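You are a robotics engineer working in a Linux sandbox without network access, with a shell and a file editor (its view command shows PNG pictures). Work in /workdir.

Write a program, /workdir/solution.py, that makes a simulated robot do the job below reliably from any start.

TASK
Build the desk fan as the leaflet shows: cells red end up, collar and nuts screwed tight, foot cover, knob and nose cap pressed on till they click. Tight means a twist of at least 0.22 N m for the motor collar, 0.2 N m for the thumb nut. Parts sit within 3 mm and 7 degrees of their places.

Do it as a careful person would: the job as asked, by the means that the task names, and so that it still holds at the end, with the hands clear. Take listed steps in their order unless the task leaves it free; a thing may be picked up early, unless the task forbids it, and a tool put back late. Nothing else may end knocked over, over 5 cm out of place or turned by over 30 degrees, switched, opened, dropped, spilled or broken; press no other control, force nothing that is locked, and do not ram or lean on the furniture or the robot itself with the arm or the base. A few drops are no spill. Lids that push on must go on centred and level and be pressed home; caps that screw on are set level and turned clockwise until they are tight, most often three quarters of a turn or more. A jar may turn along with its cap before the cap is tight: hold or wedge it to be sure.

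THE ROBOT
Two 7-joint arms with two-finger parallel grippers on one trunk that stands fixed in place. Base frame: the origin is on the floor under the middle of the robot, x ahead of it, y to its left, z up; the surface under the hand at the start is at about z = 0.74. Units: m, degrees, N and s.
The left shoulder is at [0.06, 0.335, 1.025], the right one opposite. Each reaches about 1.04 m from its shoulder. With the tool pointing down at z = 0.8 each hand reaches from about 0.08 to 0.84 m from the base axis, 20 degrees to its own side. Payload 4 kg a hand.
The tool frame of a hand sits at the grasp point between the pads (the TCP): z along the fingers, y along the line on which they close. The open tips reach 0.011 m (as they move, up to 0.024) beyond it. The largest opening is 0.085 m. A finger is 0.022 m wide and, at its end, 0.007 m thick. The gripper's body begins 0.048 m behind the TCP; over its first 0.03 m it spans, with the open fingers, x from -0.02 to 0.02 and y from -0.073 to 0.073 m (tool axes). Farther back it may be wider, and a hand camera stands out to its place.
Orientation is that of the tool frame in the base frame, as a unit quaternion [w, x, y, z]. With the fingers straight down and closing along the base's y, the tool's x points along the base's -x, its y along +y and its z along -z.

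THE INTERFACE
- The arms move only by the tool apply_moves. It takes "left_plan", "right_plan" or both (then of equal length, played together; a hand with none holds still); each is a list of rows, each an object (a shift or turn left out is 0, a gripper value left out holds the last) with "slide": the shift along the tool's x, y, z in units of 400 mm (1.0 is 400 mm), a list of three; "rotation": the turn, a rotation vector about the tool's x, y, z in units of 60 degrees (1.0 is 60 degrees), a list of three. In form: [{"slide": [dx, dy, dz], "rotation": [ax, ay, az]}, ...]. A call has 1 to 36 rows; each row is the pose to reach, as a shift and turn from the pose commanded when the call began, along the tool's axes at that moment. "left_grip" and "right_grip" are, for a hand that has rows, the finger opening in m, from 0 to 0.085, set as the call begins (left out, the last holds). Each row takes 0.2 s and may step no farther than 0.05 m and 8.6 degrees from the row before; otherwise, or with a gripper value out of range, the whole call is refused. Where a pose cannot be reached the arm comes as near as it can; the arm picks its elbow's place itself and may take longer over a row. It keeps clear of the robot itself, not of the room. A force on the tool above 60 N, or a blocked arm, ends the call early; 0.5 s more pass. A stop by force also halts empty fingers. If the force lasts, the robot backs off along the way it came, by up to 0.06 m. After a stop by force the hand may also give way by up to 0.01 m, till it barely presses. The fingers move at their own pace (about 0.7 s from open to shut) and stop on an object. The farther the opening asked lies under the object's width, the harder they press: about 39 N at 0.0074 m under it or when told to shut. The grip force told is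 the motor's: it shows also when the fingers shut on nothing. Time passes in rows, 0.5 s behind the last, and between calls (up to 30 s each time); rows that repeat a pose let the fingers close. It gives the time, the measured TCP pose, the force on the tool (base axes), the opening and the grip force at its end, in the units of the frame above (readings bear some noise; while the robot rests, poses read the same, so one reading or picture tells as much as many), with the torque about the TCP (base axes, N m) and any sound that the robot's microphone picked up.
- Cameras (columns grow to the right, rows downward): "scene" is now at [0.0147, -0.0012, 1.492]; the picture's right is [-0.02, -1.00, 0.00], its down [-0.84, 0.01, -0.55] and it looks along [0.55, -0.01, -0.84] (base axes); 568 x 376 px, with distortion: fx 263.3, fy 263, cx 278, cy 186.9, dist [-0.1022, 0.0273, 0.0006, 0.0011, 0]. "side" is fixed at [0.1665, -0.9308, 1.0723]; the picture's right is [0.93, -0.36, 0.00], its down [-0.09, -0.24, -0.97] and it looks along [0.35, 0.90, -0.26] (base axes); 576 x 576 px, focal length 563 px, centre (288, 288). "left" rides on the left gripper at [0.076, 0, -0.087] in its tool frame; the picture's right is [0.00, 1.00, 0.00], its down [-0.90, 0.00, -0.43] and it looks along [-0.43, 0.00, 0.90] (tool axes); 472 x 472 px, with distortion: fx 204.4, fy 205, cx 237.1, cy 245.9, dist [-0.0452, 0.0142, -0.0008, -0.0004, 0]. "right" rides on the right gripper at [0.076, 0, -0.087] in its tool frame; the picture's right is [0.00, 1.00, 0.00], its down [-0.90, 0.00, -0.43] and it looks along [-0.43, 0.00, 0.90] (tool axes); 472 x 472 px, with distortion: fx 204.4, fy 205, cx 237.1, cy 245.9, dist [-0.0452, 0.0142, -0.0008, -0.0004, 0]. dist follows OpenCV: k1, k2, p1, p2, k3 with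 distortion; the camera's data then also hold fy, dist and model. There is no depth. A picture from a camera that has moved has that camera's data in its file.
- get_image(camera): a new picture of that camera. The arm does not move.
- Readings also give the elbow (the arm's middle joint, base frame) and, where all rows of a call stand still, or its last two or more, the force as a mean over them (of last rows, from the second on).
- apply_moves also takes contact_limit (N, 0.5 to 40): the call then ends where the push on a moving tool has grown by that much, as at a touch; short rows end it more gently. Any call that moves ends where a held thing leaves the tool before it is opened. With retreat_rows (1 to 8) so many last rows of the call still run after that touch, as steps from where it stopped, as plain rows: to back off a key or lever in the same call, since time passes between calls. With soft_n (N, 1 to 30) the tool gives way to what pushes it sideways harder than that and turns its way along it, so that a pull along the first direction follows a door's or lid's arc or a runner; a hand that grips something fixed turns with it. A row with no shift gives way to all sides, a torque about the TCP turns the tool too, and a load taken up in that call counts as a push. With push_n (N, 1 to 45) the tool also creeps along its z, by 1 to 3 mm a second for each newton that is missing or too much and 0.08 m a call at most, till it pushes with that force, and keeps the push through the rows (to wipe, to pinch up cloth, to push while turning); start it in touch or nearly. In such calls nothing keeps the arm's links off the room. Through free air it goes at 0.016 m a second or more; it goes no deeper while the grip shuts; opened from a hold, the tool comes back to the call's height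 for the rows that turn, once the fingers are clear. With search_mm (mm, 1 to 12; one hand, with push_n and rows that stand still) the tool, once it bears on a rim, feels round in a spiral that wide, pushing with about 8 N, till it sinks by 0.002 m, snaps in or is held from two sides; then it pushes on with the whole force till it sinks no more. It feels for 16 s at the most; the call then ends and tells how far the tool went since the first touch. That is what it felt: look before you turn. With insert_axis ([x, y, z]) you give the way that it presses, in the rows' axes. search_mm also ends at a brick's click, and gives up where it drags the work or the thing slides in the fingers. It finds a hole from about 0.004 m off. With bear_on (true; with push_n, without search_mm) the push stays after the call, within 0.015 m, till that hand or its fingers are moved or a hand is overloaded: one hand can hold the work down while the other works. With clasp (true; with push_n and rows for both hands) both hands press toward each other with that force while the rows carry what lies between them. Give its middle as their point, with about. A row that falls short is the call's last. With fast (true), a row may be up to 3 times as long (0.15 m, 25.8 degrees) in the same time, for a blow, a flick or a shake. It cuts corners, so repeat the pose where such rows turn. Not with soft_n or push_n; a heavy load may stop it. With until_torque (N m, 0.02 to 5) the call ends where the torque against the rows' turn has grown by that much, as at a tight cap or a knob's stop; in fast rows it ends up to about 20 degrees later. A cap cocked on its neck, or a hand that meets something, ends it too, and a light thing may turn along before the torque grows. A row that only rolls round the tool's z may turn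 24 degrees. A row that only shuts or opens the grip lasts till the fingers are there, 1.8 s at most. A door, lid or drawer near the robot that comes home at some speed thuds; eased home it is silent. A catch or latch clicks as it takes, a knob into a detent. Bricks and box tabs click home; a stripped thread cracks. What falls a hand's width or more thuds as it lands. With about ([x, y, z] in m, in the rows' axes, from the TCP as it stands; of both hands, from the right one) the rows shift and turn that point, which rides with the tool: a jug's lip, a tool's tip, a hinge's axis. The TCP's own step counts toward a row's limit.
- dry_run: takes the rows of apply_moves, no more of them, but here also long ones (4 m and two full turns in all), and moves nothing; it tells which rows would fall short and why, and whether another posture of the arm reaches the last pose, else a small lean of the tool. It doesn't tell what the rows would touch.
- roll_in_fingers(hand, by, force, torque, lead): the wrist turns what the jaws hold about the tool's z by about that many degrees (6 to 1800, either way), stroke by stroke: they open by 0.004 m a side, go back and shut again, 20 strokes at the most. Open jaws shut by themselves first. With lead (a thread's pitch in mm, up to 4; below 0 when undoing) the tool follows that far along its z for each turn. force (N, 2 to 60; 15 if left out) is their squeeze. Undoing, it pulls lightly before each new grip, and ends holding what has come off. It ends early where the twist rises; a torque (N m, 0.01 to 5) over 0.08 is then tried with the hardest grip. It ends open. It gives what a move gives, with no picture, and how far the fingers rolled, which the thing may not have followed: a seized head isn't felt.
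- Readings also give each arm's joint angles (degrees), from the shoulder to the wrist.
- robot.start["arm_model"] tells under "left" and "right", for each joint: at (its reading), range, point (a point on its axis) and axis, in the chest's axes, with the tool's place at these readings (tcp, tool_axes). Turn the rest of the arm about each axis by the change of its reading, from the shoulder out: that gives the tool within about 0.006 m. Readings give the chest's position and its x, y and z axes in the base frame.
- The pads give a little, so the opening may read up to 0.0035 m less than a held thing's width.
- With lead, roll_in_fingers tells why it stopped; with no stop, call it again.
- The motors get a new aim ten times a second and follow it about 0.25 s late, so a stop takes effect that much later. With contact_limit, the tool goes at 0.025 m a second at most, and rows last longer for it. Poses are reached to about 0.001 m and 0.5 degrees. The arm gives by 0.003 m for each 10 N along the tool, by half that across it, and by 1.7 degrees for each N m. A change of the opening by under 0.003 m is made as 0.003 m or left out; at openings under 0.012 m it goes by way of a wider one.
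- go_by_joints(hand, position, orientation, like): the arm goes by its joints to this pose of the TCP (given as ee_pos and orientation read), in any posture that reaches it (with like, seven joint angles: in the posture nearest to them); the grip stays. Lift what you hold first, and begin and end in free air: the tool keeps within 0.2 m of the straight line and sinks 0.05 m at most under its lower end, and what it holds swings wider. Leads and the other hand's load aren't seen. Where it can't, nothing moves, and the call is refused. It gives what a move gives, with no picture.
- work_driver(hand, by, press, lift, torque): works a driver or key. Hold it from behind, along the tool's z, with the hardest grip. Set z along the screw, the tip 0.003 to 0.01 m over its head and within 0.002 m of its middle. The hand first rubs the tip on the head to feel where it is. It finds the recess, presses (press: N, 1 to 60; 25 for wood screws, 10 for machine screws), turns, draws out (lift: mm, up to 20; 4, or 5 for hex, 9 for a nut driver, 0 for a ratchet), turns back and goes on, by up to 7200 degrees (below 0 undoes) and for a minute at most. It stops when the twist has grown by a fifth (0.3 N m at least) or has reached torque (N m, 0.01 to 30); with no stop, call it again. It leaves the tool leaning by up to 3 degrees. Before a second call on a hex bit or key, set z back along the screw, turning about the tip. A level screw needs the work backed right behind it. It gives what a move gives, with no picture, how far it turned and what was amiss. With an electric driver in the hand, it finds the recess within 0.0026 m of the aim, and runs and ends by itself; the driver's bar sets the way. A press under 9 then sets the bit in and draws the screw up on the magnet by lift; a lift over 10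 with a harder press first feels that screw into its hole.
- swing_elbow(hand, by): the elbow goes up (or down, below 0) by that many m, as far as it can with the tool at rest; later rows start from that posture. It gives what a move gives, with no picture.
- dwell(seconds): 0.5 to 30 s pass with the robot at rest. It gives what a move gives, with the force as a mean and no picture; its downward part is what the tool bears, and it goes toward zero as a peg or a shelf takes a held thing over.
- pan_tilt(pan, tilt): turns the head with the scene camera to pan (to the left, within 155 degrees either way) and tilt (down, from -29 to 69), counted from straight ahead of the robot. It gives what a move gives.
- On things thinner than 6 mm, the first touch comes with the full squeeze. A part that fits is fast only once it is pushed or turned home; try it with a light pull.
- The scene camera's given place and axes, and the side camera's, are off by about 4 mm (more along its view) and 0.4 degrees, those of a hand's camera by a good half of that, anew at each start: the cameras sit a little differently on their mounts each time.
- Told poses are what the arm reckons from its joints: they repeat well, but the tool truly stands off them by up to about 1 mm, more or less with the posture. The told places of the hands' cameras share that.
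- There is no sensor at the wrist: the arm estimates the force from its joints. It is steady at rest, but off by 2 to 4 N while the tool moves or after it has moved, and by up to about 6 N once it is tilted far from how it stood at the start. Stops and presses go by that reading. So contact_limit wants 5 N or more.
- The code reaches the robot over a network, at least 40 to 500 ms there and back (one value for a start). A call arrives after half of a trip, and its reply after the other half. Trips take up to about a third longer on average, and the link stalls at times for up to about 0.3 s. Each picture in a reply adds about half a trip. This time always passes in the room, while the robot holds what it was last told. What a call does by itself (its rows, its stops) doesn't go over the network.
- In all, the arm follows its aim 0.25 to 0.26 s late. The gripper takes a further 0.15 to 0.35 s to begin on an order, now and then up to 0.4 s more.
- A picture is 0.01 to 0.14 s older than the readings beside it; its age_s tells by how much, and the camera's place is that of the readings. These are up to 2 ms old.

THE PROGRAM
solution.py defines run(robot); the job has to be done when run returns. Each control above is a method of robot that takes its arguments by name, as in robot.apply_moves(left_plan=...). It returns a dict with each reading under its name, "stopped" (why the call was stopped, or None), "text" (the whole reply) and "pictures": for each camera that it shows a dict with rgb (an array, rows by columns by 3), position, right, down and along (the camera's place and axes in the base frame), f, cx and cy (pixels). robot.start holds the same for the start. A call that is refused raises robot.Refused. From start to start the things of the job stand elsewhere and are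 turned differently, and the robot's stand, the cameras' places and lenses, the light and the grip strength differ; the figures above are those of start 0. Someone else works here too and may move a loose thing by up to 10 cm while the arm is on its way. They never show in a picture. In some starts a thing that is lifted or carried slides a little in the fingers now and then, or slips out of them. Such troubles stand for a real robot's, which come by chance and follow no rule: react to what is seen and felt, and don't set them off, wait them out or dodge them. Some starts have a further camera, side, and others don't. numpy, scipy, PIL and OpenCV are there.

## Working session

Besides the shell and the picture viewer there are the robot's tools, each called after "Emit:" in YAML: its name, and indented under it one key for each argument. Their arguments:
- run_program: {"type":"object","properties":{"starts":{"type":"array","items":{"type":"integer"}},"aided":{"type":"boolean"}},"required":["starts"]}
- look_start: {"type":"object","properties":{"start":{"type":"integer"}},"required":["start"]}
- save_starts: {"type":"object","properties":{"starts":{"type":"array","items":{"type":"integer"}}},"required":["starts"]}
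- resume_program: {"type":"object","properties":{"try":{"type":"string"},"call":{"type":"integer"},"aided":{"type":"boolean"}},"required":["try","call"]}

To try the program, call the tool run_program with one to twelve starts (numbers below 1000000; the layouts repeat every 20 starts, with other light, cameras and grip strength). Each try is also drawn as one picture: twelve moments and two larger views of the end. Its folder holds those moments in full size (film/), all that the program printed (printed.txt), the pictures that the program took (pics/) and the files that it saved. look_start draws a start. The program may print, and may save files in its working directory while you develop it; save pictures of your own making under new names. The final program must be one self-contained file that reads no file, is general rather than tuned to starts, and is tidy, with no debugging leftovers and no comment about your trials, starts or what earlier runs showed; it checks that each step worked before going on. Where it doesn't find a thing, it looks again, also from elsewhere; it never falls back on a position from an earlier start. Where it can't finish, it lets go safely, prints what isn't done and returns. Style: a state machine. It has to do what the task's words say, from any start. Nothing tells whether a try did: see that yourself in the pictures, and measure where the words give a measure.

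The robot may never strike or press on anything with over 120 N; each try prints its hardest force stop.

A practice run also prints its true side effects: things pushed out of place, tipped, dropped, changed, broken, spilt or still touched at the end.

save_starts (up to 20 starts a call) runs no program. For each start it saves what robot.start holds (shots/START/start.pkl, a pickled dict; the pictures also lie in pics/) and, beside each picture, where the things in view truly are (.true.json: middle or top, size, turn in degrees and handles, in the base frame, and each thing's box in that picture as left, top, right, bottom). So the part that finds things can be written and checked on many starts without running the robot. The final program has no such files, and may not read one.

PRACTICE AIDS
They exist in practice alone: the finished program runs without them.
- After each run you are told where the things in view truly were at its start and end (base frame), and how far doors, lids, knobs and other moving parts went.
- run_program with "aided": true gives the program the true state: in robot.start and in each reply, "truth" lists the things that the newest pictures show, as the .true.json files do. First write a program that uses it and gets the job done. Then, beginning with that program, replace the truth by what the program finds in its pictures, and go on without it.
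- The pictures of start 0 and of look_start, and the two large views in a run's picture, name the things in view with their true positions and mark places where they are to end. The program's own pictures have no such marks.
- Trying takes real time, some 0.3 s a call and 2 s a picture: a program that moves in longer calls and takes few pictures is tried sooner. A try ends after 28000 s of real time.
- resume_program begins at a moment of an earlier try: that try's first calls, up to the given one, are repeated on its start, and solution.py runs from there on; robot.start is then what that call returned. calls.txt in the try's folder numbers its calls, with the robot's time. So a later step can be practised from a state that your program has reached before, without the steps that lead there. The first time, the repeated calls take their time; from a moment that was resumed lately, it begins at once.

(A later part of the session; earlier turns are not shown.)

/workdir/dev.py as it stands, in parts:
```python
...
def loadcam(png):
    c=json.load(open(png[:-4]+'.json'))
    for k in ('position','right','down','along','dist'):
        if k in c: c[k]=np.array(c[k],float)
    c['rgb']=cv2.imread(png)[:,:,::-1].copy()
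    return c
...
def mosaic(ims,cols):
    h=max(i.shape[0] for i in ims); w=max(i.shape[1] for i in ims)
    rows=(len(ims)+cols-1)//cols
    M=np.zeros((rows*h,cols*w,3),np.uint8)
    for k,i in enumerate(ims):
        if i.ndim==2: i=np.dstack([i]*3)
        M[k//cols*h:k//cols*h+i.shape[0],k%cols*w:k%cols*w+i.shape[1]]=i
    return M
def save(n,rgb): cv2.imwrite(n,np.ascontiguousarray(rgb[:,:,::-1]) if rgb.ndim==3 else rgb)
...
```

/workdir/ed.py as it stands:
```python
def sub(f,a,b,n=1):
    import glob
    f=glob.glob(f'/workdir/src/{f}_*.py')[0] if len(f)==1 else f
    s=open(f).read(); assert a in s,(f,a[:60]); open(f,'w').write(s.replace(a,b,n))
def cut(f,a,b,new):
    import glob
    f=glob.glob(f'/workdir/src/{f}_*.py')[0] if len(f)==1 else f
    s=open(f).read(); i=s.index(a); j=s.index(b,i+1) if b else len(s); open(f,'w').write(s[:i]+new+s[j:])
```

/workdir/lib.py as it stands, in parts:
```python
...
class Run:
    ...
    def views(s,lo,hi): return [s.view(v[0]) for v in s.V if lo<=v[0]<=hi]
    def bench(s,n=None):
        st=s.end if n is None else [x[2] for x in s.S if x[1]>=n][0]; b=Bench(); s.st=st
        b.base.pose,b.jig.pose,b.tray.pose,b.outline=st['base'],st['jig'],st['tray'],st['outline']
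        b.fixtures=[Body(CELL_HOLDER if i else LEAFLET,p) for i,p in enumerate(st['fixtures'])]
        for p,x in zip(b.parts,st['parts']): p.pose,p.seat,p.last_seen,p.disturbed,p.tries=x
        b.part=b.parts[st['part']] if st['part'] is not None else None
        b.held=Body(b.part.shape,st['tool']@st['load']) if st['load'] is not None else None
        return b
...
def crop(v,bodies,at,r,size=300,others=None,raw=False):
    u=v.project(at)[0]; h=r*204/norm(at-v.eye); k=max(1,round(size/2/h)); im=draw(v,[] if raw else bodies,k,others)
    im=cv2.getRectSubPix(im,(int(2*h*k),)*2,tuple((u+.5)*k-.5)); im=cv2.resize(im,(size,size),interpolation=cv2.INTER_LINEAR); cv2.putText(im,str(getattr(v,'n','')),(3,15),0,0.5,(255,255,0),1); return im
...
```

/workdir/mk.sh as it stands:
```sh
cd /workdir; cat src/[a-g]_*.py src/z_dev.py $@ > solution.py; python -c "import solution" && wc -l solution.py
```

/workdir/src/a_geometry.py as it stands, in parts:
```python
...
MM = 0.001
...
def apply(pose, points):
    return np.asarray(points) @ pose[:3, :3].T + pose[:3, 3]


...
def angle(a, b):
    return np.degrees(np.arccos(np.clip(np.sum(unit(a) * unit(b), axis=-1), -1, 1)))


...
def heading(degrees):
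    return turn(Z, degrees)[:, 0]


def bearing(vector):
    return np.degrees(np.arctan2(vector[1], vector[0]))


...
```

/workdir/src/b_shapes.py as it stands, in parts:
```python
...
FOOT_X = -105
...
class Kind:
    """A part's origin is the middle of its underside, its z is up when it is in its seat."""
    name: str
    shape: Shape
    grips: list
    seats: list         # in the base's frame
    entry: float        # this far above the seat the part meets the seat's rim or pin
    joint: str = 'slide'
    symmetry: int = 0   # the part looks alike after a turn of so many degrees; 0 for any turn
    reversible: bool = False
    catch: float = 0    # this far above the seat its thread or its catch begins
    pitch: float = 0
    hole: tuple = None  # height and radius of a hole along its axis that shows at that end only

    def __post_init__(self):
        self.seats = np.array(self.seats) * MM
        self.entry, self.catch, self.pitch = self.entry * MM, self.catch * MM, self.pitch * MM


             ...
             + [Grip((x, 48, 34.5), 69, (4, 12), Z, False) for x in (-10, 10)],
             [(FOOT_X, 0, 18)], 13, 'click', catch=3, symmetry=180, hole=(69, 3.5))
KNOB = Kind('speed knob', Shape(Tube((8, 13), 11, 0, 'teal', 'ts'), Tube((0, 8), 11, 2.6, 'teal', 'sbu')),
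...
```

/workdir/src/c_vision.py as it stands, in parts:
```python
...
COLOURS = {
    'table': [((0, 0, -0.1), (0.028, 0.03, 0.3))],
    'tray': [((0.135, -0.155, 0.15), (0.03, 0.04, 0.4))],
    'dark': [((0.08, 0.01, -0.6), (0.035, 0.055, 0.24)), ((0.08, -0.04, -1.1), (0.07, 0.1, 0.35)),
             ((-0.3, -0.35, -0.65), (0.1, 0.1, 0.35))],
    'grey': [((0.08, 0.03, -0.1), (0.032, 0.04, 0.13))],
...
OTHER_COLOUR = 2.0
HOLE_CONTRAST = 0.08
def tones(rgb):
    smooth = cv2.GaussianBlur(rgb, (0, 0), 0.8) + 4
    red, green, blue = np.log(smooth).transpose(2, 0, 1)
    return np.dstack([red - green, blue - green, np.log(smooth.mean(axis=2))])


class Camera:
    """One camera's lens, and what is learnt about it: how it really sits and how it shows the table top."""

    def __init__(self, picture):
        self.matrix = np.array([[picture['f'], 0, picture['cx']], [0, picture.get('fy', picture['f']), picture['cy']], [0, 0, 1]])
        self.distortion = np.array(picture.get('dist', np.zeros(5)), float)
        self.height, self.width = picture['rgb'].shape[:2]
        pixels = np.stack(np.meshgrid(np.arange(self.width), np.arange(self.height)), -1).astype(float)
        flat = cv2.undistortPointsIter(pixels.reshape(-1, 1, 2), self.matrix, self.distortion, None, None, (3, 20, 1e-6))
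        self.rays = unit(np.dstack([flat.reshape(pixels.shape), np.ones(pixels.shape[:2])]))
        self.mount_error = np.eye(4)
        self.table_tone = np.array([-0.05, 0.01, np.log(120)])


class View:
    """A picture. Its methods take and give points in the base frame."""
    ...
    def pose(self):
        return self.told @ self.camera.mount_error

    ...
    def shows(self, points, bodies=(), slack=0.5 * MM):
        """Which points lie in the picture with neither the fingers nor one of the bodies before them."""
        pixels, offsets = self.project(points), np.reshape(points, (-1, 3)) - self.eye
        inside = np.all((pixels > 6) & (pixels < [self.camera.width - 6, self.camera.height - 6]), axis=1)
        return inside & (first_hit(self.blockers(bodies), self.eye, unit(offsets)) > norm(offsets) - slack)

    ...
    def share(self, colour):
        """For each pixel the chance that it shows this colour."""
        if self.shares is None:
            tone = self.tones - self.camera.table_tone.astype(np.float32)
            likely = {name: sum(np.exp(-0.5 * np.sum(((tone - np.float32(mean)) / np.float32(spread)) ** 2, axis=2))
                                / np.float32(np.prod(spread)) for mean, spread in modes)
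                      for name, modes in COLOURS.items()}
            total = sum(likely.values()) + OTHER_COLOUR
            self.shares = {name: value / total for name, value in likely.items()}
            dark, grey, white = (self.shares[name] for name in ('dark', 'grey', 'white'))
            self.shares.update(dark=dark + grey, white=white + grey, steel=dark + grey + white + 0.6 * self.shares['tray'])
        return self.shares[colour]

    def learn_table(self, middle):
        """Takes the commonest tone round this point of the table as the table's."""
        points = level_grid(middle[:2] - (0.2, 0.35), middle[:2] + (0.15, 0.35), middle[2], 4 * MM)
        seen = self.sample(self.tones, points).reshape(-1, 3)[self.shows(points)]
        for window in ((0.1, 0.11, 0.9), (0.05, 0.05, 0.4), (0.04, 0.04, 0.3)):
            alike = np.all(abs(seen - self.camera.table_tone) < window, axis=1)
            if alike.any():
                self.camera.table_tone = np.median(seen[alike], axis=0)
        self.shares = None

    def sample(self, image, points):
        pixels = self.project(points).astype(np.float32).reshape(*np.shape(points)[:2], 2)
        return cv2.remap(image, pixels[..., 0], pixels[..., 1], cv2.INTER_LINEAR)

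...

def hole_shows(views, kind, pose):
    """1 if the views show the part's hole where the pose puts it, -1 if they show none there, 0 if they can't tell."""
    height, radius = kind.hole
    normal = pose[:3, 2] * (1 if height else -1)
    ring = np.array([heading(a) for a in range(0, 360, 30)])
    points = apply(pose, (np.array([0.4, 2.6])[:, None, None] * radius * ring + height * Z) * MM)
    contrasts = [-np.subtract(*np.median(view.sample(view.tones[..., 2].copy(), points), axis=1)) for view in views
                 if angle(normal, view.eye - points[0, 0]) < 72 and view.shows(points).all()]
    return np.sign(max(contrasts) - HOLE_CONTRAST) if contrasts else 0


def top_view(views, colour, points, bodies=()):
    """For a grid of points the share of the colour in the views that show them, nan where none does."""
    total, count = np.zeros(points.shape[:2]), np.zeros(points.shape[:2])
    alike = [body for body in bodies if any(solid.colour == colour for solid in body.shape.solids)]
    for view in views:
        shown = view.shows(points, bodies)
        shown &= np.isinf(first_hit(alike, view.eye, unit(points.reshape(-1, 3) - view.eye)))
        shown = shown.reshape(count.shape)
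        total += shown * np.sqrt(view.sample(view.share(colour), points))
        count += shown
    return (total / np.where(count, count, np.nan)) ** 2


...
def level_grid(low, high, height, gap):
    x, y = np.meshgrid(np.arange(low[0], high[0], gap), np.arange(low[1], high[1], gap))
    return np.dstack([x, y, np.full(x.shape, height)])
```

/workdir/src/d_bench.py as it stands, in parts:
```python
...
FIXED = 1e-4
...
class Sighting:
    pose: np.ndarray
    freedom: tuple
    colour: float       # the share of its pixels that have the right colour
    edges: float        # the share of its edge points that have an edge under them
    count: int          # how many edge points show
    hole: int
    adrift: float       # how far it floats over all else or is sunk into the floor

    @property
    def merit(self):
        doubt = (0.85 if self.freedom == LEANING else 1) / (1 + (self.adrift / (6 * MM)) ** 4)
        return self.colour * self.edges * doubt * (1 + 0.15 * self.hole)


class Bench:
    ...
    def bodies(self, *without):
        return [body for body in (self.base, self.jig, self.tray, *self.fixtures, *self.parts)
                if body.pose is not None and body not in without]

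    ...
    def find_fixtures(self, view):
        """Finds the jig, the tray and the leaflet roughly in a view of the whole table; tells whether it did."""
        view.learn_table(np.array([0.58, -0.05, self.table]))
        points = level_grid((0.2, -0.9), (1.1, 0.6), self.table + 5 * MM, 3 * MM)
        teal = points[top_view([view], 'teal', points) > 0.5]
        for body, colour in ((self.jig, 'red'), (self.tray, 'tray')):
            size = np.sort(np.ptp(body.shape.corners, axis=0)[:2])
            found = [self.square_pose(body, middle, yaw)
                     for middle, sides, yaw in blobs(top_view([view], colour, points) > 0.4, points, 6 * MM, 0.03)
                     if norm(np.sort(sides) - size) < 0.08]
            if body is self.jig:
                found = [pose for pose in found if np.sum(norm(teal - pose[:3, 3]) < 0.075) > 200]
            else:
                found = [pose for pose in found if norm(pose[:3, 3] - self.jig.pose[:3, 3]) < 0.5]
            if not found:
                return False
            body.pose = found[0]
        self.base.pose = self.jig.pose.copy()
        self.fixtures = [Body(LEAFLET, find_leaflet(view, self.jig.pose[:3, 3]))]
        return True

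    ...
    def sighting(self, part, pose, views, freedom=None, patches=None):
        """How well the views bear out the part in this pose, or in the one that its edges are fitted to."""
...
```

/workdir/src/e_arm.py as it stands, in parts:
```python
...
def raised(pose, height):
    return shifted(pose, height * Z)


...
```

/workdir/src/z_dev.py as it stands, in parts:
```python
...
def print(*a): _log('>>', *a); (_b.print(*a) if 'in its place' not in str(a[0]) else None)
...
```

```bash
cd /workdir; grep -n -A3 'RELEASE thumb' runs/017_start3/log.txt | head -6 | cut -c1-100;  grep -n -A3 'RELEASE thumb' runs/017_start10/log.txt | grep -E 'CHECK' | cut -c1-100; cat > t5.py <<'E'
exec(open('lib.py').read())
ims=[]
for run in ('017_start3','017_start10'):
    r=Run(run)
    ch=[(n,st) for name,n,st in r.S if name=='check'][-4:]
    for n,st in ch:
        b=r.bench(n+1) if n!=ch[-1][0] else r.bench()
        part=b.parts[st['part']]
        vs=r.views(n,n+6)[:2]
        ims.append(crop(vs[1],b.bodies(),part.middle,0.025,300))
        out=[]
        for dz in range(-2,8):
            s=b.sighting(part,raised(part.pose,dz*MM),vs,(1,1,FIXED,FIXED,FIXED,FIXED)); out.append(f'{s.colour:.2f}/{s.edges:.2f}')
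        print(run,n,' '.join(out))
dev.save('v/a.png',dev.mosaic(ims,4))
E
python t5.py
```

```text
322:RELEASE thumb nut #487 t=855 r=1265 gap 5.0
323-CHECK thumb nut #488 t=857 r=1267 
324->> The thumb nut is in its place.
325-   check [601.   23.2 824.2] t12.8 y76 c0.63 e0.37 n164 h0 m0.20 off [ 0.3  0.7 -0.3] TRUTH d=[1
--
351:RELEASE thumb nut #606 t=1237 r=2285 gap -0.0
325-CHECK thumb nut #466 t=942 r=1414 
346-CHECK thumb nut #555 t=1264 r=2228 
365-CHECK thumb nut #605 t=1435 r=2704 
388-CHECK thumb nut #668 t=1624 r=3233 
017_start3 488 0.60/0.29 0.62/0.28 0.64/0.28 0.66/0.32 0.67/0.37 0.69/0.41 0.70/0.49 0.70/0.56 0.69/0.53 0.69/0.44
017_start3 607 0.74/0.43 0.75/0.51 0.76/0.55 0.76/0.51 0.75/0.39 0.74/0.36 0.73/0.37 0.72/0.39 0.70/0.34 0.66/0.28
017_start3 694 0.74/0.42 0.76/0.49 0.75/0.55 0.74/0.47 0.74/0.40 0.74/0.35 0.73/0.35 0.72/0.34 0.70/0.30 0.67/0.27
017_start3 769 0.68/0.37 0.69/0.43 0.70/0.45 0.70/0.44 0.70/0.39 0.71/0.29 0.71/0.33 0.70/0.33 0.70/0.30 0.69/0.29
017_start10 466 0.73/0.45 0.74/0.54 0.74/0.55 0.74/0.49 0.74/0.42 0.73/0.39 0.71/0.36 0.70/0.37 0.68/0.34 0.65/0.30
017_start10 555 0.74/0.50 0.75/0.57 0.74/0.57 0.74/0.50 0.74/0.45 0.73/0.41 0.72/0.36 0.71/0.37 0.70/0.38 0.69/0.30
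017_start10 605 0.76/0.41 0.77/0.48 0.77/0.55 0.77/0.52 0.76/0.43 0.76/0.38 0.75/0.36 0.74/0.39 0.72/0.36 0.70/0.33
017_start10 668 0.72/0.31 0.73/0.34 0.74/0.40 0.74/0.46 0.74/0.42 0.73/0.39 0.73/0.31 0.75/0.27 0.74/0.29 0.73/0.26
```

View /workdir/v/a.png

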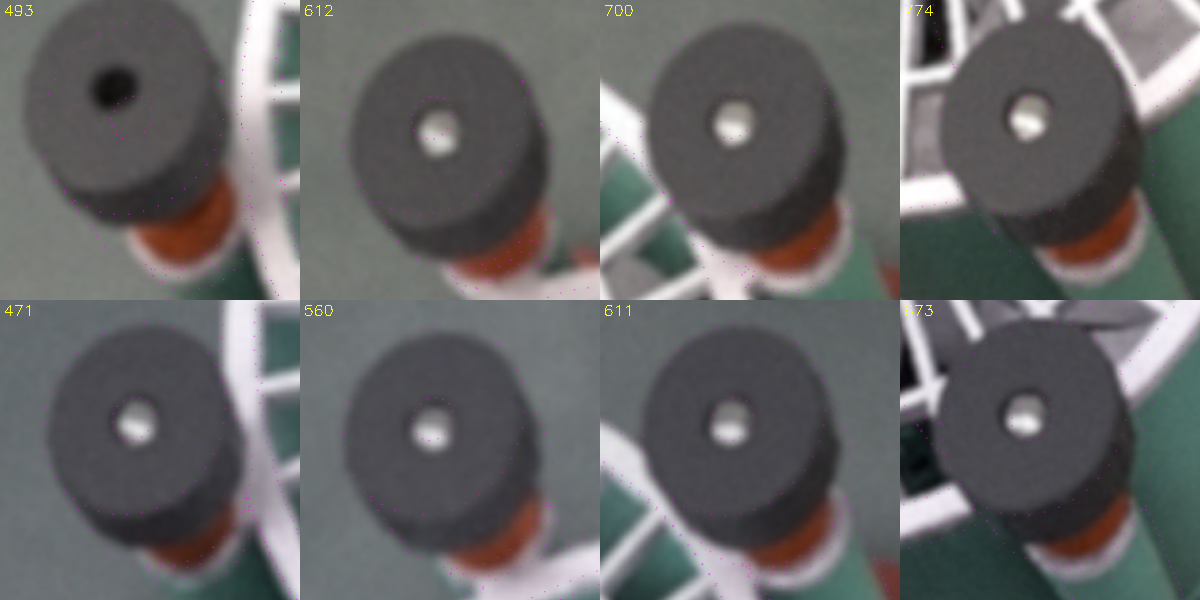

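```bash
cd /workdir; awk '/^LOOK foot cover/{f=1} f' runs/017_start1/log.txt | cut -c1-260 | head -50; cat xarm.py
```

```text
LOOK foot cover #163 t=380 r=546 
   locate foot cover [750.3 357.1 759.7] t90.1 y-107 c0.94 e0.83 n454 h0 m0.78 TRUTH d=[-0.5 -1.6 -0.4] tilt 90 yaw -146.0 z [0.74, 0.78]
MAKE_PLAN foot cover #168 t=391 r=554 
   plan 2.6s left seat None cost 4.0 w69 tip [ 1.5 39.5 34.5] | lean 45 tw 52 op 83 fall 0.0 c 1.8 [750.3 357.1 759.7] t90.1 y-107 | lean 45 tw -86 op 83 fall 0.0 c 2.1 [805.8 322.5 798. ] t90.0 y-105
PICK foot cover #168 t=391 r=557 
   still True [750.2 356.9 759.7] t90.1 y-113 c0.89 e0.85 n254 h0 m0.76 TRUTH d=[-0.5 -1.7 -0.4] tilt 90 yaw -146.0 z [0.74, 0.78]
      #171 7 {'contact_limit': 8} [726.9 299.6 772.1] w 0.0851 F [1.5, 1.5, 0.2] T [-0.17, -0.03, 0.11]  
   load [0.2 0.5 4.9] [ 0.4  0.2 -0.1] w 0.0688 [  0.71 239.  ] TRUTH d=[-0.3 -1.3 -0.5] tilt 90 yaw -146.0 z [0.74, 0.78]
CARRY foot cover #174 t=404 r=568 
   load [1.2 0.3 4.1] [ 0.5  0.3 -0. ] w 0.0688 [  0.72 240.  ] TRUTH d=[-0.5 -0.9  0.5] tilt 90 yaw -71.0 z [0.753, 0.869]
PUT_DOWN foot cover #176 t=410 r=577 
      #177 6 {'contact_limit': 6} [770.  319.9 850.3] w 0.0688 F [0.4, 1.1, 2.5] T [-0.18, 0.12, 0.17]  row 6: the force on the tool changed by as much as was asked
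LOOK foot cover #178 t=414 r=581 
   locate foot cover [806.8 323.  797.4] t90.4 y-105 c0.74 e0.88 n267 h-1.0 m0.55 TRUTH d=[ 0.5 -1.2 -0.8] tilt 90 yaw 165.0 z [0.74, 0.856]
MAKE_PLAN foot cover #183 t=424 r=587 
   plan 0.1s left seat 0 cost 4.3 w40 tip [  0.  -10.6  51.2] | lean 53 tw -24 op 54 fall 0.0 c 2.4 [806.8 323.  797.4] t90.4 y-105 | lean 37 tw 117 op 54 fall 0.0 c 1.9 [506.8 -88.8 758.4] t0.0 y-0
PICK foot cover #183 t=424 r=588 
   still True [806.6 323.1 797.1] t90.2 y-105 c0.86 e0.84 n240 h0 m0.72 TRUTH d=[ 0.3 -1.1 -1. ] tilt 90 yaw 165.0 z [0.74, 0.856]
      #186 18 {'contact_limit': 8} [740.2 339.9 800. ] w 0.054 F [2.0, 2.1, -1.1] T [-0.29, 0.05, 0.03]  
   load [ 4.1  0.9 11. ] [ 0.6  0.2 -0. ] w 0.04 [  0.89 223.  ] TRUTH d=[ 0.  -0.6 -1.2] tilt 90 yaw -95.0 z [0.74, 0.856]
CARRY foot cover #189 t=436 r=598 
>> Blocked: the arm fell short
BACK_OFF foot cover #190 t=444 r=608 gap 54.7
>> Blocked: the arm fell short
BACK_OFF foot cover #191 t=445 r=611 gap 56.1
CARRY foot cover #192 t=446 r=613 
>> Blocked: the arm fell short
BACK_OFF foot cover #193 t=449 r=617 gap 47.4
>> Blocked: the arm fell short
BACK_OFF foot cover #194 t=450 r=620 gap 55.8
NEW_GOAL foot cover #195 t=452 r=622 
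   plan 0.1s left seat None cost 4.3 w40 tip [ -0.8 -10.   50.6] | lean 53 tw -24 op 54 fall 0.0 c 2.4 [806.8 323.  797.4] t90.4 y-105 | lean 37 tw 64 op 54 fall 0.0 c 4.9 [692.5 281.4 740. ] t0.0 y-15
CARRY foot cover #195 t=452 r=622 
   load [ 5.   0.8 10.3] [-0.1 -0.1 -0.8] w 0.0433 [  0.21 239.  ] TRUTH d=[ -0.1  -2.  -16.7] tilt 179 yaw 76.0 z [0.769, 0.839]
   load [-2.8  0.1  3.3] [-0.9  5.4  0.3] w 0.0433 [  0.51 213.  ] TRUTH d=[-0.2 -1.8 -6.3] tilt 179 yaw 76.0 z [0.769, 0.839]
   slid? True 0.8s
   load [-2.8  0.1  3.3] [-0.9  5.4  0.3] w 0.0433 [  0.51 213.  ] TRUTH d=[-0.2 -1.8 -6.3] tilt 179 yaw 76.0 z [0.769, 0.839]
>> The foot cover has slid in the fingers.
NEW_GOAL foot cover #197 t=458 r=631 
      #199 26 {'contact_limit': 6} [713.5 302.5 791.6] w 0.0429 F [0.1, 0.5, 1.8] T [0.15, -0.26, 0.04]  row 9: the force on the tool changed by as much as was asked
   plan 7.3s none
LOOK foot cover #200 t=466 r=638 
   search foot cover 14.5s: [712.6 300.9 739.4] t0.2 y166 c0.79 e0.75 n979 h1.0 m0.69 | [875.6 409.1 760.1] t90.0 y-21 c0.75 e0.30 n251 h0 m0.22
   locate foot cover [712.6 300.9 739.4] t0.2 y166 c0.79 e0.75 n979 h1.0 m0.68 TRUTH d=[-0.4 -1.2 -0.1] tilt 180 yaw 76.0 z [0.74, 0.809]
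MAKE_PLAN foot cover #209 t=480 r=665 
   plan 0.1s left seat 0 cost 0.5 w40 tip [ 0.  0. 43.] | lean 0 tw 79 op 54 fall 0.0 c 0.4 [712.6 300.9 739.4] t0.2 y-14 | lean 0 tw -47 op 54 fall 0.0 c 0.1 [506.8 -88.8 758.4] t0.0 y180
PICK foot cover #209 t=480 r=666 
   still True [712.7 300.9 739.3] t0.2 y-14 c0.61 e0.82 n239 h-1.0 m0.43 TRUTH d=[-0.4 -1.2 -0.2] tilt 180 yaw 76.0 z [0.74, 0.809]
      #212 7 {'contact_limit': 8} [712.3 300.1 804.1] w 0.0544 F [0.5, 0.5, 1.4] T [-0.07, 0.22, 0.24]  
   load [0.3 0.5 8.2] [0.4 0.2 0.1] w 0.04 [  0.91 177.  ] TRUTH d=[-0.1 -1.5 -1.2] tilt 180 yaw 76.0 z [0.74, 0.809]
import numpy as np, cv2, json
from scipy.spatial.transform import Rotation as Rot
def q2R(q): return Rot.from_quat([q[1],q[2],q[3],q[0]]).as_matrix()
DOWN=np.diag([-1.,1,-1])
def TR(yaw,lean=0): return Rot.from_euler('ZY',[yaw,lean],degrees=True).as_matrix()@DOWN
def tip(w): return 0.011+(np.sqrt(0.0573**2-(w/2-0.0046)**2)-0.043)*13/14.2
CAM=np.array([0.076,0,-0.087])
class Arm:
    def __init__(s,robot,h):
        s.r=robot;s.h=h;s.last=robot.start;s.sync(); 
    def sync(s):
        s.p=np.array(s.last[s.h+'_ee_pos']); s.R=q2R(s.last[s.h+'_orientation']); 
        y=s.R[:,1]; w=np.degrees(np.arctan2(-y[0],y[1])); s.yaw=w+360*round((getattr(s,'yaw',0)-w)/360); s.lean=0
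    def go(s,*wps,grip=None,step=0.04,hold=0,**kw):
        poses=[];p,yaw,lean=s.p,s.yaw,s.lean
        for w in wps:
            q,y,l=np.array(w[0],float),(w[1] if len(w)>1 else yaw),(w[2] if len(w)>2 else lean)
            n=max(1,int(np.ceil(max(np.linalg.norm(q-p)/step,np.hypot(y-yaw,l-lean)/8))))
            poses+=[(p+(q-p)*k/n,yaw+(y-yaw)*k/n,lean+(l-lean)*k/n) for k in range(1,n+1)]; p,yaw,lean=q,y,l
        poses+=[poses[-1]]*hold
        while poses:
            n=min(36,len(poses))
            while abs(poses[n-1][1]-s.yaw)>170: n-=1
            part,poses=poses[:n],poses[n:]
            rows=[{'slide':(s.R.T@(q-s.p)/0.4).tolist(),'rotation':(Rot.from_matrix(s.R.T@TR(y,l)).as_rotvec(degrees=True)/60).tolist()} for q,y,l in part]
            a={s.h+'_plan':rows,**kw}
            if grip is not None: a[s.h+'_grip']=grip
            s.last=s.r.apply_moves(**a); s.p,s.yaw,s.lean=part[-1]; s.R=TR(s.yaw,s.lean)
            e=np.array(s.last[s.h+'_ee_pos'])-s.p
            if s.last['stopped'] or np.linalg.norm(e)>0.004:
                print('   !',s.h,s.p.round(3),(e*1e3).round(1),s.last['stopped'],s.last.get('heard'),s.last[s.h+'_joint angles']); s.sync(); break
            if s.last.get('heard'): print('   heard',s.last['heard'])
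        return s.last
    def look(s): s.last={**s.last,**s.r.get_image(camera=s.h)}; return s.last
    def joints(s,p,yaw,like):
        q=Rot.from_matrix(TR(yaw)).as_quat()
        s.last=s.r.go_by_joints(hand=s.h,position=list(map(float,p)),orientation=[q[3],*q[:3]],like=like); s.p=np.array(p,float); s.yaw=yaw; s.lean=0; s.R=TR(yaw)
        print('joints',s.h,s.last['time_s'],s.last[s.h+'_ee_pos'],s.last[s.h+'_orientation'],s.last[s.h+'_joint angles'])
```

```bash
cd /workdir; cat > /tmp/diag.py <<'E'
def run(robot):
    s=robot.start
    _b.print(s['text'][:1500])
    def show(r): _b.print(r['left_ee_pos'], r['left_orientation'], r['left_joint angles'], r['left_elbow'], r['stopped'], '|', [x for x in r['text'].split('\n') if ':' not in x[:22]])
    r=robot.apply_moves(left_plan=[{'slide':[0,0,0]}]*3); show(r)
    d=robot.dry_run(left_plan=[{'slide':[0,0,0]},{'slide':[0,0,-0.1]},{'slide':[0,0,-2]}]); _b.print({k:v for k,v in d.items() if k not in('truth','pictures')})
    r=robot.swing_elbow(hand='left',by=0.1); show(r)
    r=robot.apply_moves(left_plan=[{'slide':[0,0,0]}]*3); show(r)
    r=robot.apply_moves(left_plan=[{'slide':[0,0,-0.05]}]*3); show(r)
    d=robot.dry_run(left_plan=[{'slide':[0,0,0]},{'slide':[0,0,-0.1]}]); _b.print({k:v for k,v in d.items() if k not in('truth','pictures')})
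E
sh mk.sh /tmp/diag.py; python - <<'E'
import pickle
s=pickle.load(open('/workdir/shots/1/start.pkl','rb'))
print(s['arm_model']['left'])
E
```

```text
1913 solution.py
{'at': [14.08, 21.5, -24.21, 79.78, 8.76, 80.56, 141.75], 'range': [[-175.0, 175.0], [-126.0, 126.0], [-175.0, 175.0], [2.0, 145.0], [-175.0, 175.0], [-117.0, 117.0], [-175.0, 175.0]], 'point': [[0.06, 0.33, -0.1284], [0.0613, 0.3352, 0.0], [0.1376, 0.3226, 0.1957], [0.2086, 0.2988, 0.3924], [0.3664, 0.1665, 0.3593], [0.4484, 0.1017, 0.3419], [0.4483, 0.1016, 0.1745]], 'axis': [[0.0, 0.0, -1.0], [0.2433, 0.97, 0.0], [0.3555, -0.0892, 0.9304], [0.592, 0.7918, -0.1503], [0.7749, -0.6105, -0.1638], [0.6189, 0.7855, 0.0], [0.0002, -0.0002, -1.0]], 'slides': [False, False, False, False, False, False, False], 'tcp': [0.4483, 0.1015, 0.0324], 'tool_axes': [[-1.0, -0.0003, -0.0002], [-0.0003, 1.0, -0.0002], [0.0002, -0.0002, -1.0]]}
```

Emit:
resume_program:
  try: "runs/017_start1"
  call: 190

```text
start 1: the program ran to its end; ended at 449 s after 6 calls; force stops 0; side effects: desk cover is still touched; picture: runs/018_start1/film.png
truly, at the start (base frame, m): desk fan motor middle [0.574, -0.31, 0.772], turned -93.0 degrees; blue cell middle [0.64, -0.446, 0.776], turned -86.0 degrees; blue cell middle [0.639, -0.514, 0.776], turned -94.0 degrees; speed switch middle [0.642, -0.38, 0.784], turned -92.0 degrees; white fan rotor middle [0.444, 0.117, 0.75], turned -114.0 degrees; fan drum middle [0.624, 0.117, 0.768], turned -97.0 degrees; front guard middle [0.517, 0.305, 0.747], turned 3.0 degrees; orange bush middle [0.501, -0.309, 0.748], turned -89.0 degrees; orange bush middle [0.502, -0.373, 0.748], turned -87.0 degrees; orange bush middle [0.5, -0.441, 0.748], turned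 -92.0 degrees; orange bush middle [0.496, -0.511, 0.748], turned -92.0 degrees; motor collar middle [0.643, -0.308, 0.751], turned -92.0 degrees; foot cover middle [0.77, 0.33, 0.76], turned -146.0 degrees; speed knob middle [0.57, -0.442, 0.751], turned -97.0 degrees; nose cap middle [0.573, -0.379, 0.75], turned -86.0 degrees; thumb nut middle [0.433, -0.308, 0.75], turned -86.0 degrees
truly, at the end (base frame, m): desk fan motor middle [0.611, -0.09, 0.778], turned -65.0 degrees; blue cell middle [0.505, -0.125, 0.79], turned 3.0 degrees; blue cell middle [0.506, -0.054, 0.79], turned -5.0 degrees; speed switch middle [0.506, -0.083, 0.8], turned -90.0 degrees; white fan rotor middle [0.444, 0.117, 0.75], turned -114.0 degrees; fan drum middle [0.624, 0.117, 0.768], turned -97.0 degrees; front guard middle [0.517, 0.305, 0.747], turned 3.0 degrees; orange bush middle [0.501, -0.309, 0.748], turned -89.0 degrees; orange bush middle [0.502, -0.373, 0.748], turned -87.0 degrees; orange bush middle [0.5, -0.441, 0.748], turned -92.0 degrees; orange bush middle [0.496, -0.511, 0.748], turned -92.0 degrees; motor collar middle [0.611, -0.09, 0.767], turned -34.0 degrees; foot cover middle [0.507, -0.076, 0.857], turned 90.0 degrees; speed knob middle [0.569, -0.442, 0.751], turned -97.0 degrees; nose cap middle [0.573, -0.379, 0.75], turned -86.0 degrees; thumb nut middle [0.433, -0.308, 0.75], turned -86.0 degrees
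time_s: 443.7
left_ee_pos: [0.5075, -0.0886, 0.8813]
left_orientation: [0.242, 0.672, 0.66, -0.231]
left_contact_force: [-4.7, 3.3, 41.4]
left_mean force: [-4.89, 3.68, 41.79]
left_torque: [-0.19, 0.37, 0.0]
left_grip_width: 0.04
left_gripper_force: 36.6
left_joint angles: [22.6, 41.3, -6.3, 93.8, -53.7, 38.3, -74.1]
left_elbow: [0.318, 0.229, 1.3419]
right_ee_pos: [0.3588, -0.5195, 1.0252]
right_orientation: [0.0, 1.0, 0.003, 0.004]
right_contact_force: [-0.4, 0.1, -0.8]
right_mean force: [-0.31, 0.3, -0.91]
right_torque: [-0.13, 0.01, 0.24]
right_grip_width: 0.0851
right_gripper_force: 0.1
right_joint angles: [-64.8, 10.8, -38.0, 101.2, 6.9, 70.0, 25.2]
right_elbow: [0.0861, -0.4011, 1.4389]
left joints allow a turn about the tool's z of: [340.0, -110.0]
chest position: [-0.0008, 0.0003, 1.0248]
chest axes: [[1.0, 0.0, 0.0008], [0.0, 1.0, -0.0002], [-0.0008, 0.0002, 1.0]]
head pan, tilt: [-8.1, 47.9]
[0.5075, -0.0887, 0.8812] [0.242, 0.672, 0.661, -0.231] [22.6, 41.2, -6.3, 93.8, -53.8, 38.2, -74.1] [0.318, 0.229, 1.3419] None | ["left joints allow a turn about the tool's z of: [340.0, -110.0]"]
{'stopped': None, 'text': 'left hand would fall short: row 3 (row 3: joint 6 at its end (1 is at the shoulder); short by 0.202 m and 2.0 degrees; no clear posture reaches the last pose from here)', 'left hand would fall short': 'row 3 (row 3: joint 6 at its end (1 is at the shoulder); short by 0.202 m and 2.0 degrees; no clear posture reaches the last pose from here)'}
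[0.5075, -0.0888, 0.881] [0.242, 0.672, 0.661, -0.231] [22.6, 41.3, -6.3, 93.9, -53.8, 38.2, -74.1] [0.318, 0.229, 1.3419] None | ['left hand out of reach, approached as far as the arm can: row 1']
[0.5074, -0.0888, 0.8808] [0.243, 0.671, 0.661, -0.231] [22.6, 41.3, -6.2, 93.9, -53.8, 38.2, -74.2] [0.318, 0.228, 1.342] None | ["left joints allow a turn about the tool's z of: [340.0, -110.0]"]
[0.5065, -0.0755, 0.8804] [0.239, 0.671, 0.664, -0.228] [21.7, 40.5, -5.9, 95.1, -53.4, 38.5, -73.6] [0.3151, 0.2341, 1.3451] None | ["left joints allow a turn about the tool's z of: [340.0, -110.0]"]
{'stopped': None, 'text': 'every row is in reach', 'every row is in reach': ''}
```

```bash
cd /workdir
python - <<'E'
from ed import *
sub('c','''    return np.dstack([red - green, blue - green, np.log(smooth.mean(axis=2))])
''','''    return np.dstack([red - green, blue - green, np.log(smooth.mean(axis=2))])


def likelihoods(tone):
    return {name: sum(np.exp(-0.5 * np.sum(((tone - np.float32(mean)) / np.float32(spread)) ** 2, axis=-1))
                      / np.float32(np.prod(spread)) for mean, spread in modes)
            for name, modes in COLOURS.items()}
''')
cut('c',"            tone = self.tones - self.camera.table_tone","            total = sum(likely","            likely = likelihoods(self.tones - self.camera.table_tone)\n")
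sub('c',"        self.table_tone = np.array([-0.05, 0.01, np.log(120)])","        self.table_tone = None")
cut('c','''        """Takes the commonest tone''',"    def sample(",'''        """Takes that tone round this point of the table as the table's which makes most sense of all the others."""
        points = level_grid(middle[:2] - (0.2, 0.35), middle[:2] + (0.15, 0.35), middle[2], 6 * MM)
        seen = self.sample(self.tones, points).reshape(-1, 3)[self.shows(points)]
        tone = max(seen[::len(seen) // 150 + 1],
                   key=lambda tone: np.log(sum(likelihoods(seen - tone).values()) + OTHER_COLOUR).sum())
        for window in ((0.05, 0.05, 0.4), (0.04, 0.04, 0.3)):
            tone = np.median(seen[np.all(abs(seen - tone) < window, axis=1)], axis=0)
        self.camera.table_tone, self.shares = tone, None

''')
cut('c',"def hole_shows","def top_view",'''def hole_shows(views, kind, pose):
    """From 1 if the views show the part's hole at the end where the pose puts it, to -1 if at the other end."""
    ring = np.array([0.4, 2.6])[:, None, None] * kind.hole[1] * MM * np.array([heading(a) for a in range(0, 360, 30)])
    votes = []
    for view, end in itertools.product(views, (0, 1)):
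        points = apply(pose, ring + 2 * end * kind.shape.middle)
        if angle(pose[:3, 2] * (2 * end - 1), view.eye - points[0, 0]) < 62 and view.shows(points).all():
            middle, around = np.median(view.sample(view.tones[..., 2].copy(), points), axis=1)
            votes.append(np.sign(around - middle - HOLE_CONTRAST) * (1 if end == kind.hole[0] else -1))
    return np.mean(votes) if votes else 0


''')
sub('b',"hole=(69, 3.5)","hole=(1, 3.5)")
sub('b',"# height and radius of a hole along its axis that shows at that end only","# the end, 0 or 1, at which alone a hole along its axis shows, and its radius")
sub('b',"[(FOOT_X, 0, 18)], 13, 'click'","[(FOOT_X, 0, 18)], 80, 'click'")
sub('d',"for body, colour in ((self.jig, 'red'), (self.tray, 'tray')):","for body, colour, bridged in ((self.jig, 'red', 0.03), (self.tray, 'tray', 0.01)):")
sub('d',"points, 6 * MM, 0.03)\n                     if norm","points, 6 * MM, bridged)\n                     if norm")
sub('d',"    hole: int\n","    hole: float\n")
E
cat t3.py; grep -n "table_tone" src/*.py | cut -c1-140; ls runs/017_start4/pics | head
```

```text
exec(open('lib.py').read())
ims=[]
for f in [f'runs/010_start{s}/pics/006_scene.png' for s in (0,1,5)]+[f'shots/{s}/pics/000_scene.png' for s in (3,7,9,10,12,14)]:
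    p=dev.loadcam(f); v=View(Camera(p),p); b=Bench(); t=time.time(); ok=b.find_fixtures(v); print(f,ok,v.camera.table_tone,round(time.time()-t,1),[pp(x.pose) for x in b.bodies()[1:]])
    ims.append(draw(v,b.bodies()[1:],1)[30:300,60:520])
dev.save('v/a.png',dev.mosaic(ims,3))
src/c_vision.py:47:        self.table_tone = None
src/c_vision.py:94:            likely = likelihoods(self.tones - self.camera.table_tone)
src/c_vision.py:109:        self.camera.table_tone, self.shares = tone, None
src/d_bench.py:296:        paper = view.sample(view.tones[..., 2].copy(), points) > view.camera.table_tone[2] + 0.35
src/z_dev.py:43:                cams={a.side: (a.camera.mount_error, a.camera.table_tone) for a in _J.arms}, views=_VIEWS, part=b.parts.inde
src/z_dev.py:51:_wrap(Bench, 'fit_mount', lambda s, r, t, c, v: _log(f'   mount {t:.1f}s', (s.base.pose[:3, 3] * 1e3).round(1), round(bearin
src/z_dev.py:87:        for a in job.arms: a.camera.mount_error, a.camera.table_tone = st['cams'][a.side]
000_left.json
000_left.png
000_right.json
000_right.png
000_scene.json
000_scene.png
000_side.json
000_side.png
006_scene.json
006_scene.png
```

Emit:
save_starts:
  starts: [100,101,102,103,104,105,106,107,108,109,110,111,112,113,114,115,116,117,118,119]

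```text
shots/100: start.pkl, pics/000_scene.true.json, pics/000_right.true.json, pics/000_left.true.json, pics/000_side.true.json
shots/101: start.pkl, pics/000_scene.true.json, pics/000_right.true.json, pics/000_left.true.json, pics/000_side.true.json
shots/102: start.pkl, pics/000_scene.true.json, pics/000_right.true.json, pics/000_left.true.json, pics/000_side.true.json
shots/103: start.pkl, pics/000_scene.true.json, pics/000_right.true.json, pics/000_left.true.json, pics/000_side.true.json
shots/104: start.pkl, pics/000_scene.true.json, pics/000_right.true.json, pics/000_left.true.json, pics/000_side.true.json
shots/105: start.pkl, pics/000_scene.true.json, pics/000_right.true.json, pics/000_left.true.json, pics/000_side.true.json
shots/106: start.pkl, pics/000_scene.true.json, pics/000_right.true.json, pics/000_left.true.json, pics/000_side.true.json
shots/107: start.pkl, pics/000_scene.true.json, pics/000_right.true.json, pics/000_left.true.json, pics/000_side.true.json
shots/108: start.pkl, pics/000_scene.true.json, pics/000_right.true.json, pics/000_left.true.json, pics/000_side.true.json
shots/109: start.pkl, pics/000_scene.true.json, pics/000_right.true.json, pics/000_left.true.json, pics/000_side.true.json
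shots/110: start.pkl, pics/000_scene.true.json, pics/000_right.true.json, pics/000_left.true.json, pics/000_side.true.json
shots/111: start.pkl, pics/000_scene.true.json, pics/000_right.true.json, pics/000_left.true.json, pics/000_side.true.json
shots/112: start.pkl, pics/000_scene.true.json, pics/000_right.true.json, pics/000_left.true.json, pics/000_side.true.json
shots/113: start.pkl, pics/000_scene.true.json, pics/000_right.true.json, pics/000_left.true.json, pics/000_side.true.json
shots/114: start.pkl, pics/000_scene.true.json, pics/000_right.true.json, pics/000_left.true.json, pics/000_side.true.json
shots/115: start.pkl, pics/000_scene.true.json, pics/000_right.true.json, pics/000_left.true.json, pics/000_side.true.json
shots/116: start.pkl, pics/000_scene.true.json, pics/000_right.true.json, pics/000_left.true.json, pics/000_side.true.json
shots/117: start.pkl, pics/000_scene.true.json, pics/000_right.true.json, pics/000_left.true.json, pics/000_side.true.json
shots/118: start.pkl, pics/000_scene.true.json, pics/000_right.true.json, pics/000_left.true.json, pics/000_side.true.json
shots/119: start.pkl, pics/000_scene.true.json, pics/000_right.true.json, pics/000_left.true.json, pics/000_side.true.json
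```

```bash
cd /workdir; nproc; cat > t3.py <<'E'
exec(open('lib.py').read())
from multiprocessing import Pool
def one(a):
    f,gain=a
    p=dev.loadcam(f); p['rgb']=np.clip(p['rgb']*np.array(gain),0,255); v=View(Camera(p),p); b=Bench(); t=time.time(); ok=b.find_fixtures(v)
    return ok,v.camera.table_tone,[x.pose for x in b.bodies()[1:]]
fs=sorted(glob.glob('runs/01[07]*/pics/006_scene.png'))+sorted(glob.glob('shots/*/pics/000_scene.png'),key=lambda f:int(f.split('/')[1])%20)
G=[(1,1,1),(.9,1,1.1),(1.1,1,.9),(1.25,1.25,1.25),(.7,.7,.7)]
with Pool(4) as P: R=P.map(one,[(f,g) for f in fs for g in G])
for i,f in enumerate(fs):
    r=R[i*5:i*5+5]
    sp=np.ptp([[*x[2][0][:2,3],*x[2][1][:2,3],x[2][2][0,3]] for x in r if x[0]],axis=0)*1e3 if any(x[0] for x in r) else ''
    print(f.split('/')[1],''.join('.' if x[0] else 'X' for x in r),r[0][1],*[f'{(T[:2,3]*1e3).round()} {bearing(T[:3,0]):.0f}' for T in r[0][2]],np.round(sp) if len(sp) and max(sp)>8 else '')
E
OMP_NUM_THREADS=1 python t3.py
```

```text
2
010_start0 ..... [-0.1   0.05  4.75] [567. -88.] 0 [ 516. -363.] -8 [ 735. -100.] 0 
010_start1 ..... [-0.1   0.07  4.76] [611. -88.] 0 [ 535. -410.] -1 [ 755. -122.] 6 
010_start5 ..... [-0.05  0.06  4.6 ] [618. -39.] 0 [ 563. -356.] 9 [800.  67.] -10 
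017_start1 ..... [-0.1   0.07  4.76] [611. -88.] 0 [ 534. -410.] -1 [ 755. -122.] 6 
017_start10 ..... [-0.05  0.01  4.74] [ 670. -146.] 0 [ 606. -431.] 6 [ 839. -231.] -12 
017_start2 ..... [-0.06 -0.05  4.44] [510. -87.] 0 [ 456. -355.] -5 [696.  34.] -6 
017_start3 ..... [-0.02 -0.03  4.68] [672. -39.] 0 [ 605. -330.] 4 [ 881. -176.] 2 
017_start4 ..... [-0.08  0.06  4.75] [612. -98.] 0 [ 538. -381.] -6 [ 783. -151.] -2 
017_start5 ..... [-0.05  0.06  4.59] [620. -39.] 0 [ 563. -356.] 9 [801.  67.] -10 
017_start6 ..... [-0.16  0.1   4.75] [670. -85.] 0 [ 650. -360.] 3 [ 878. -129.] 0 
017_start7 ..... [-0.11  0.01  4.69] [ 666. -186.] 0 [ 659. -454.] 0 [ 883. -202.] 0 
100 ..... [-0.08  0.04  4.59] [567. -85.] 0 [ 517. -359.] -8 [735. -93.] 0 
0 ..... [-0.1   0.06  4.69] [569. -88.] 0 [ 515. -363.] -8 [737. -96.] 0 
101 ..... [-0.11  0.06  4.62] [ 621. -101.] 0 [ 548. -427.] 0 [ 766. -134.] 6 
1 ..... [-0.1   0.07  4.73] [611. -88.] 0 [ 534. -410.] -1 [ 752. -126.] 6 
102 ..... [-0.15  0.09  4.65] [518. -88.] 0 [ 460. -358.] -6 [704.  33.] -6 
2 ..... [-0.06 -0.05  4.4 ] [510. -88.] 0 [ 454. -355.] -5 [696.  33.] -6 
3 ..... [-0.02 -0.03  4.6 ] [672. -39.] 0 [ 605. -330.] 4 [ 878. -169.] 4 
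103 ..... [-0.04  0.    4.52] [676. -45.] 0 [ 610. -336.] 4 [ 884. -278.] 2 
104 ..... [-0.04 -0.    4.59] [626. -84.] 0 [ 555. -367.] -5 [ 800. -138.] -2 
4 ..... [-0.08  0.05  4.72] [612. -98.] 0 [ 539. -381.] -6 [ 783. -151.] -2 
5 ..... [-0.05  0.06  4.59] [620. -39.] 0 [ 564. -357.] 8 [801.  67.] -10 
105 ..... [ 0.   -0.03  4.67] [618. -39.] 0 [ 564. -354.] 9 [784. -20.] -10 
106 ..... [-0.08  0.1   4.56] [661. -90.] 0 [ 643. -367.] 3 [ 865. -174.] 0 
6 ..... [-0.16  0.09  4.71] [670. -84.] 0 [ 650. -360.] 3 [ 876. -123.] -2 
7 ..... [-0.11  0.01  4.63] [ 668. -186.] 0 [ 660. -454.] 0 [ 880. -202.] 0 
107 ..... [-0.07  0.04  4.76] [ 674. -184.] 0 [ 666. -453.] 0 [ 887. -205.] 2 
108 ..... [-0.06  0.02  4.59] [ 614. -140.] 0 [ 562. -470.] -8 [ 793. -231.] -6 
8 ..... [-0.02 -0.    4.51] [ 618. -140.] 0 [ 564. -468.] -9 [ 801. -199.] -6 
9 ..... [-0.07  0.01  4.58] [ 566. -184.] 0 [ 521. -506.] 11 [ 748. -273.] -4 
109 ..... [-0.07  0.03  4.58] [ 570. -189.] 0 [ 529. -513.] 12 [ 755. -280.] -2 
110 ..... [-0.05  0.01  4.71] [ 670. -144.] 0 [ 610. -432.] 6 [ 841. -231.] -10 
10 ..... [-0.05  0.01  4.63] [ 668. -146.] 0 [ 607. -430.] 6 [ 839. -237.] -10 
11 ..... [-0.11  0.04  4.66] [670.  14.] 0 [ 610. -255.] -8 [856. -60.] 2 
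111 ..... [-0.11  0.02  4.57] [669.   9.] 0 [ 609. -263.] -8 [856. -73.] 2 
112 ..... [-0.09  0.05  4.48] [ 515. -136.] 0 [ 474. -413.] 10 [ 702. -160.] 10 
12 ..... [-0.07  0.01  4.59] [ 516. -141.] 0 [ 475. -423.] 10 [ 712. -165.] 6 
113 ..... [-0.07  0.04  4.76] [ 618. -184.] 0 [ 576. -453.] 3 [ 827. -309.] 2 
13 ..... [-0.08  0.04  4.61] [ 611. -187.] 0 [ 568. -455.] 3 [ 815. -312.] 2 
14 ..... [-0.09 -0.01  4.55] [ 670. -143.] 0 [ 605. -428.] -6 [875. -65.] -4 
114 ..... [-0.07  0.05  4.54] [ 659. -136.] 0 [ 596. -421.] -6 [861. -62.] -4 
115 ..... [-0.04  0.03  4.72] [712. -44.] 0 [ 698. -348.] 12 [ 896. -127.] 0 
15 ..... [-0.06 -0.01  4.69] [719. -45.] 0 [ 709. -354.] 13 [ 906. -135.] 2 
116 ..... [-0.1   0.09  4.61] [ 671. -186.] 0 [ 605. -474.] -6 [ 835. -210.] 0 
16 ..... [-0.04 -0.02  4.56] [ 663. -190.] 0 [ 595. -474.] -6 [ 827. -306.] 0 
17 ..... [-0.09  0.08  4.48] [564. -40.] 0 [ 497. -374.] -9 [704.  10.] -4 
117 ..... [-0.11  0.08  4.57] [556. -38.] 0 [ 487. -372.] -9 [694.  20.] -6 
118 ..... [-0.07  0.06  4.72] [ 570. -186.] 0 [ 547. -494.] -4 [ 773. -117.] -2 
18 ..... [-0.06 -0.01  4.67] [ 570. -192.] 0 [ 548. -500.] -4 [ 777. -106.] -4 
19 ..... [-0.05  0.01  4.66] [617. -82.] 0 [ 602. -381.] -9 [ 824. -167.] 2 
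119 ..... [-0.09  0.03  4.69] [616. -88.] 0 [ 596. -383.] -9 [ 818. -157.] 2 
```

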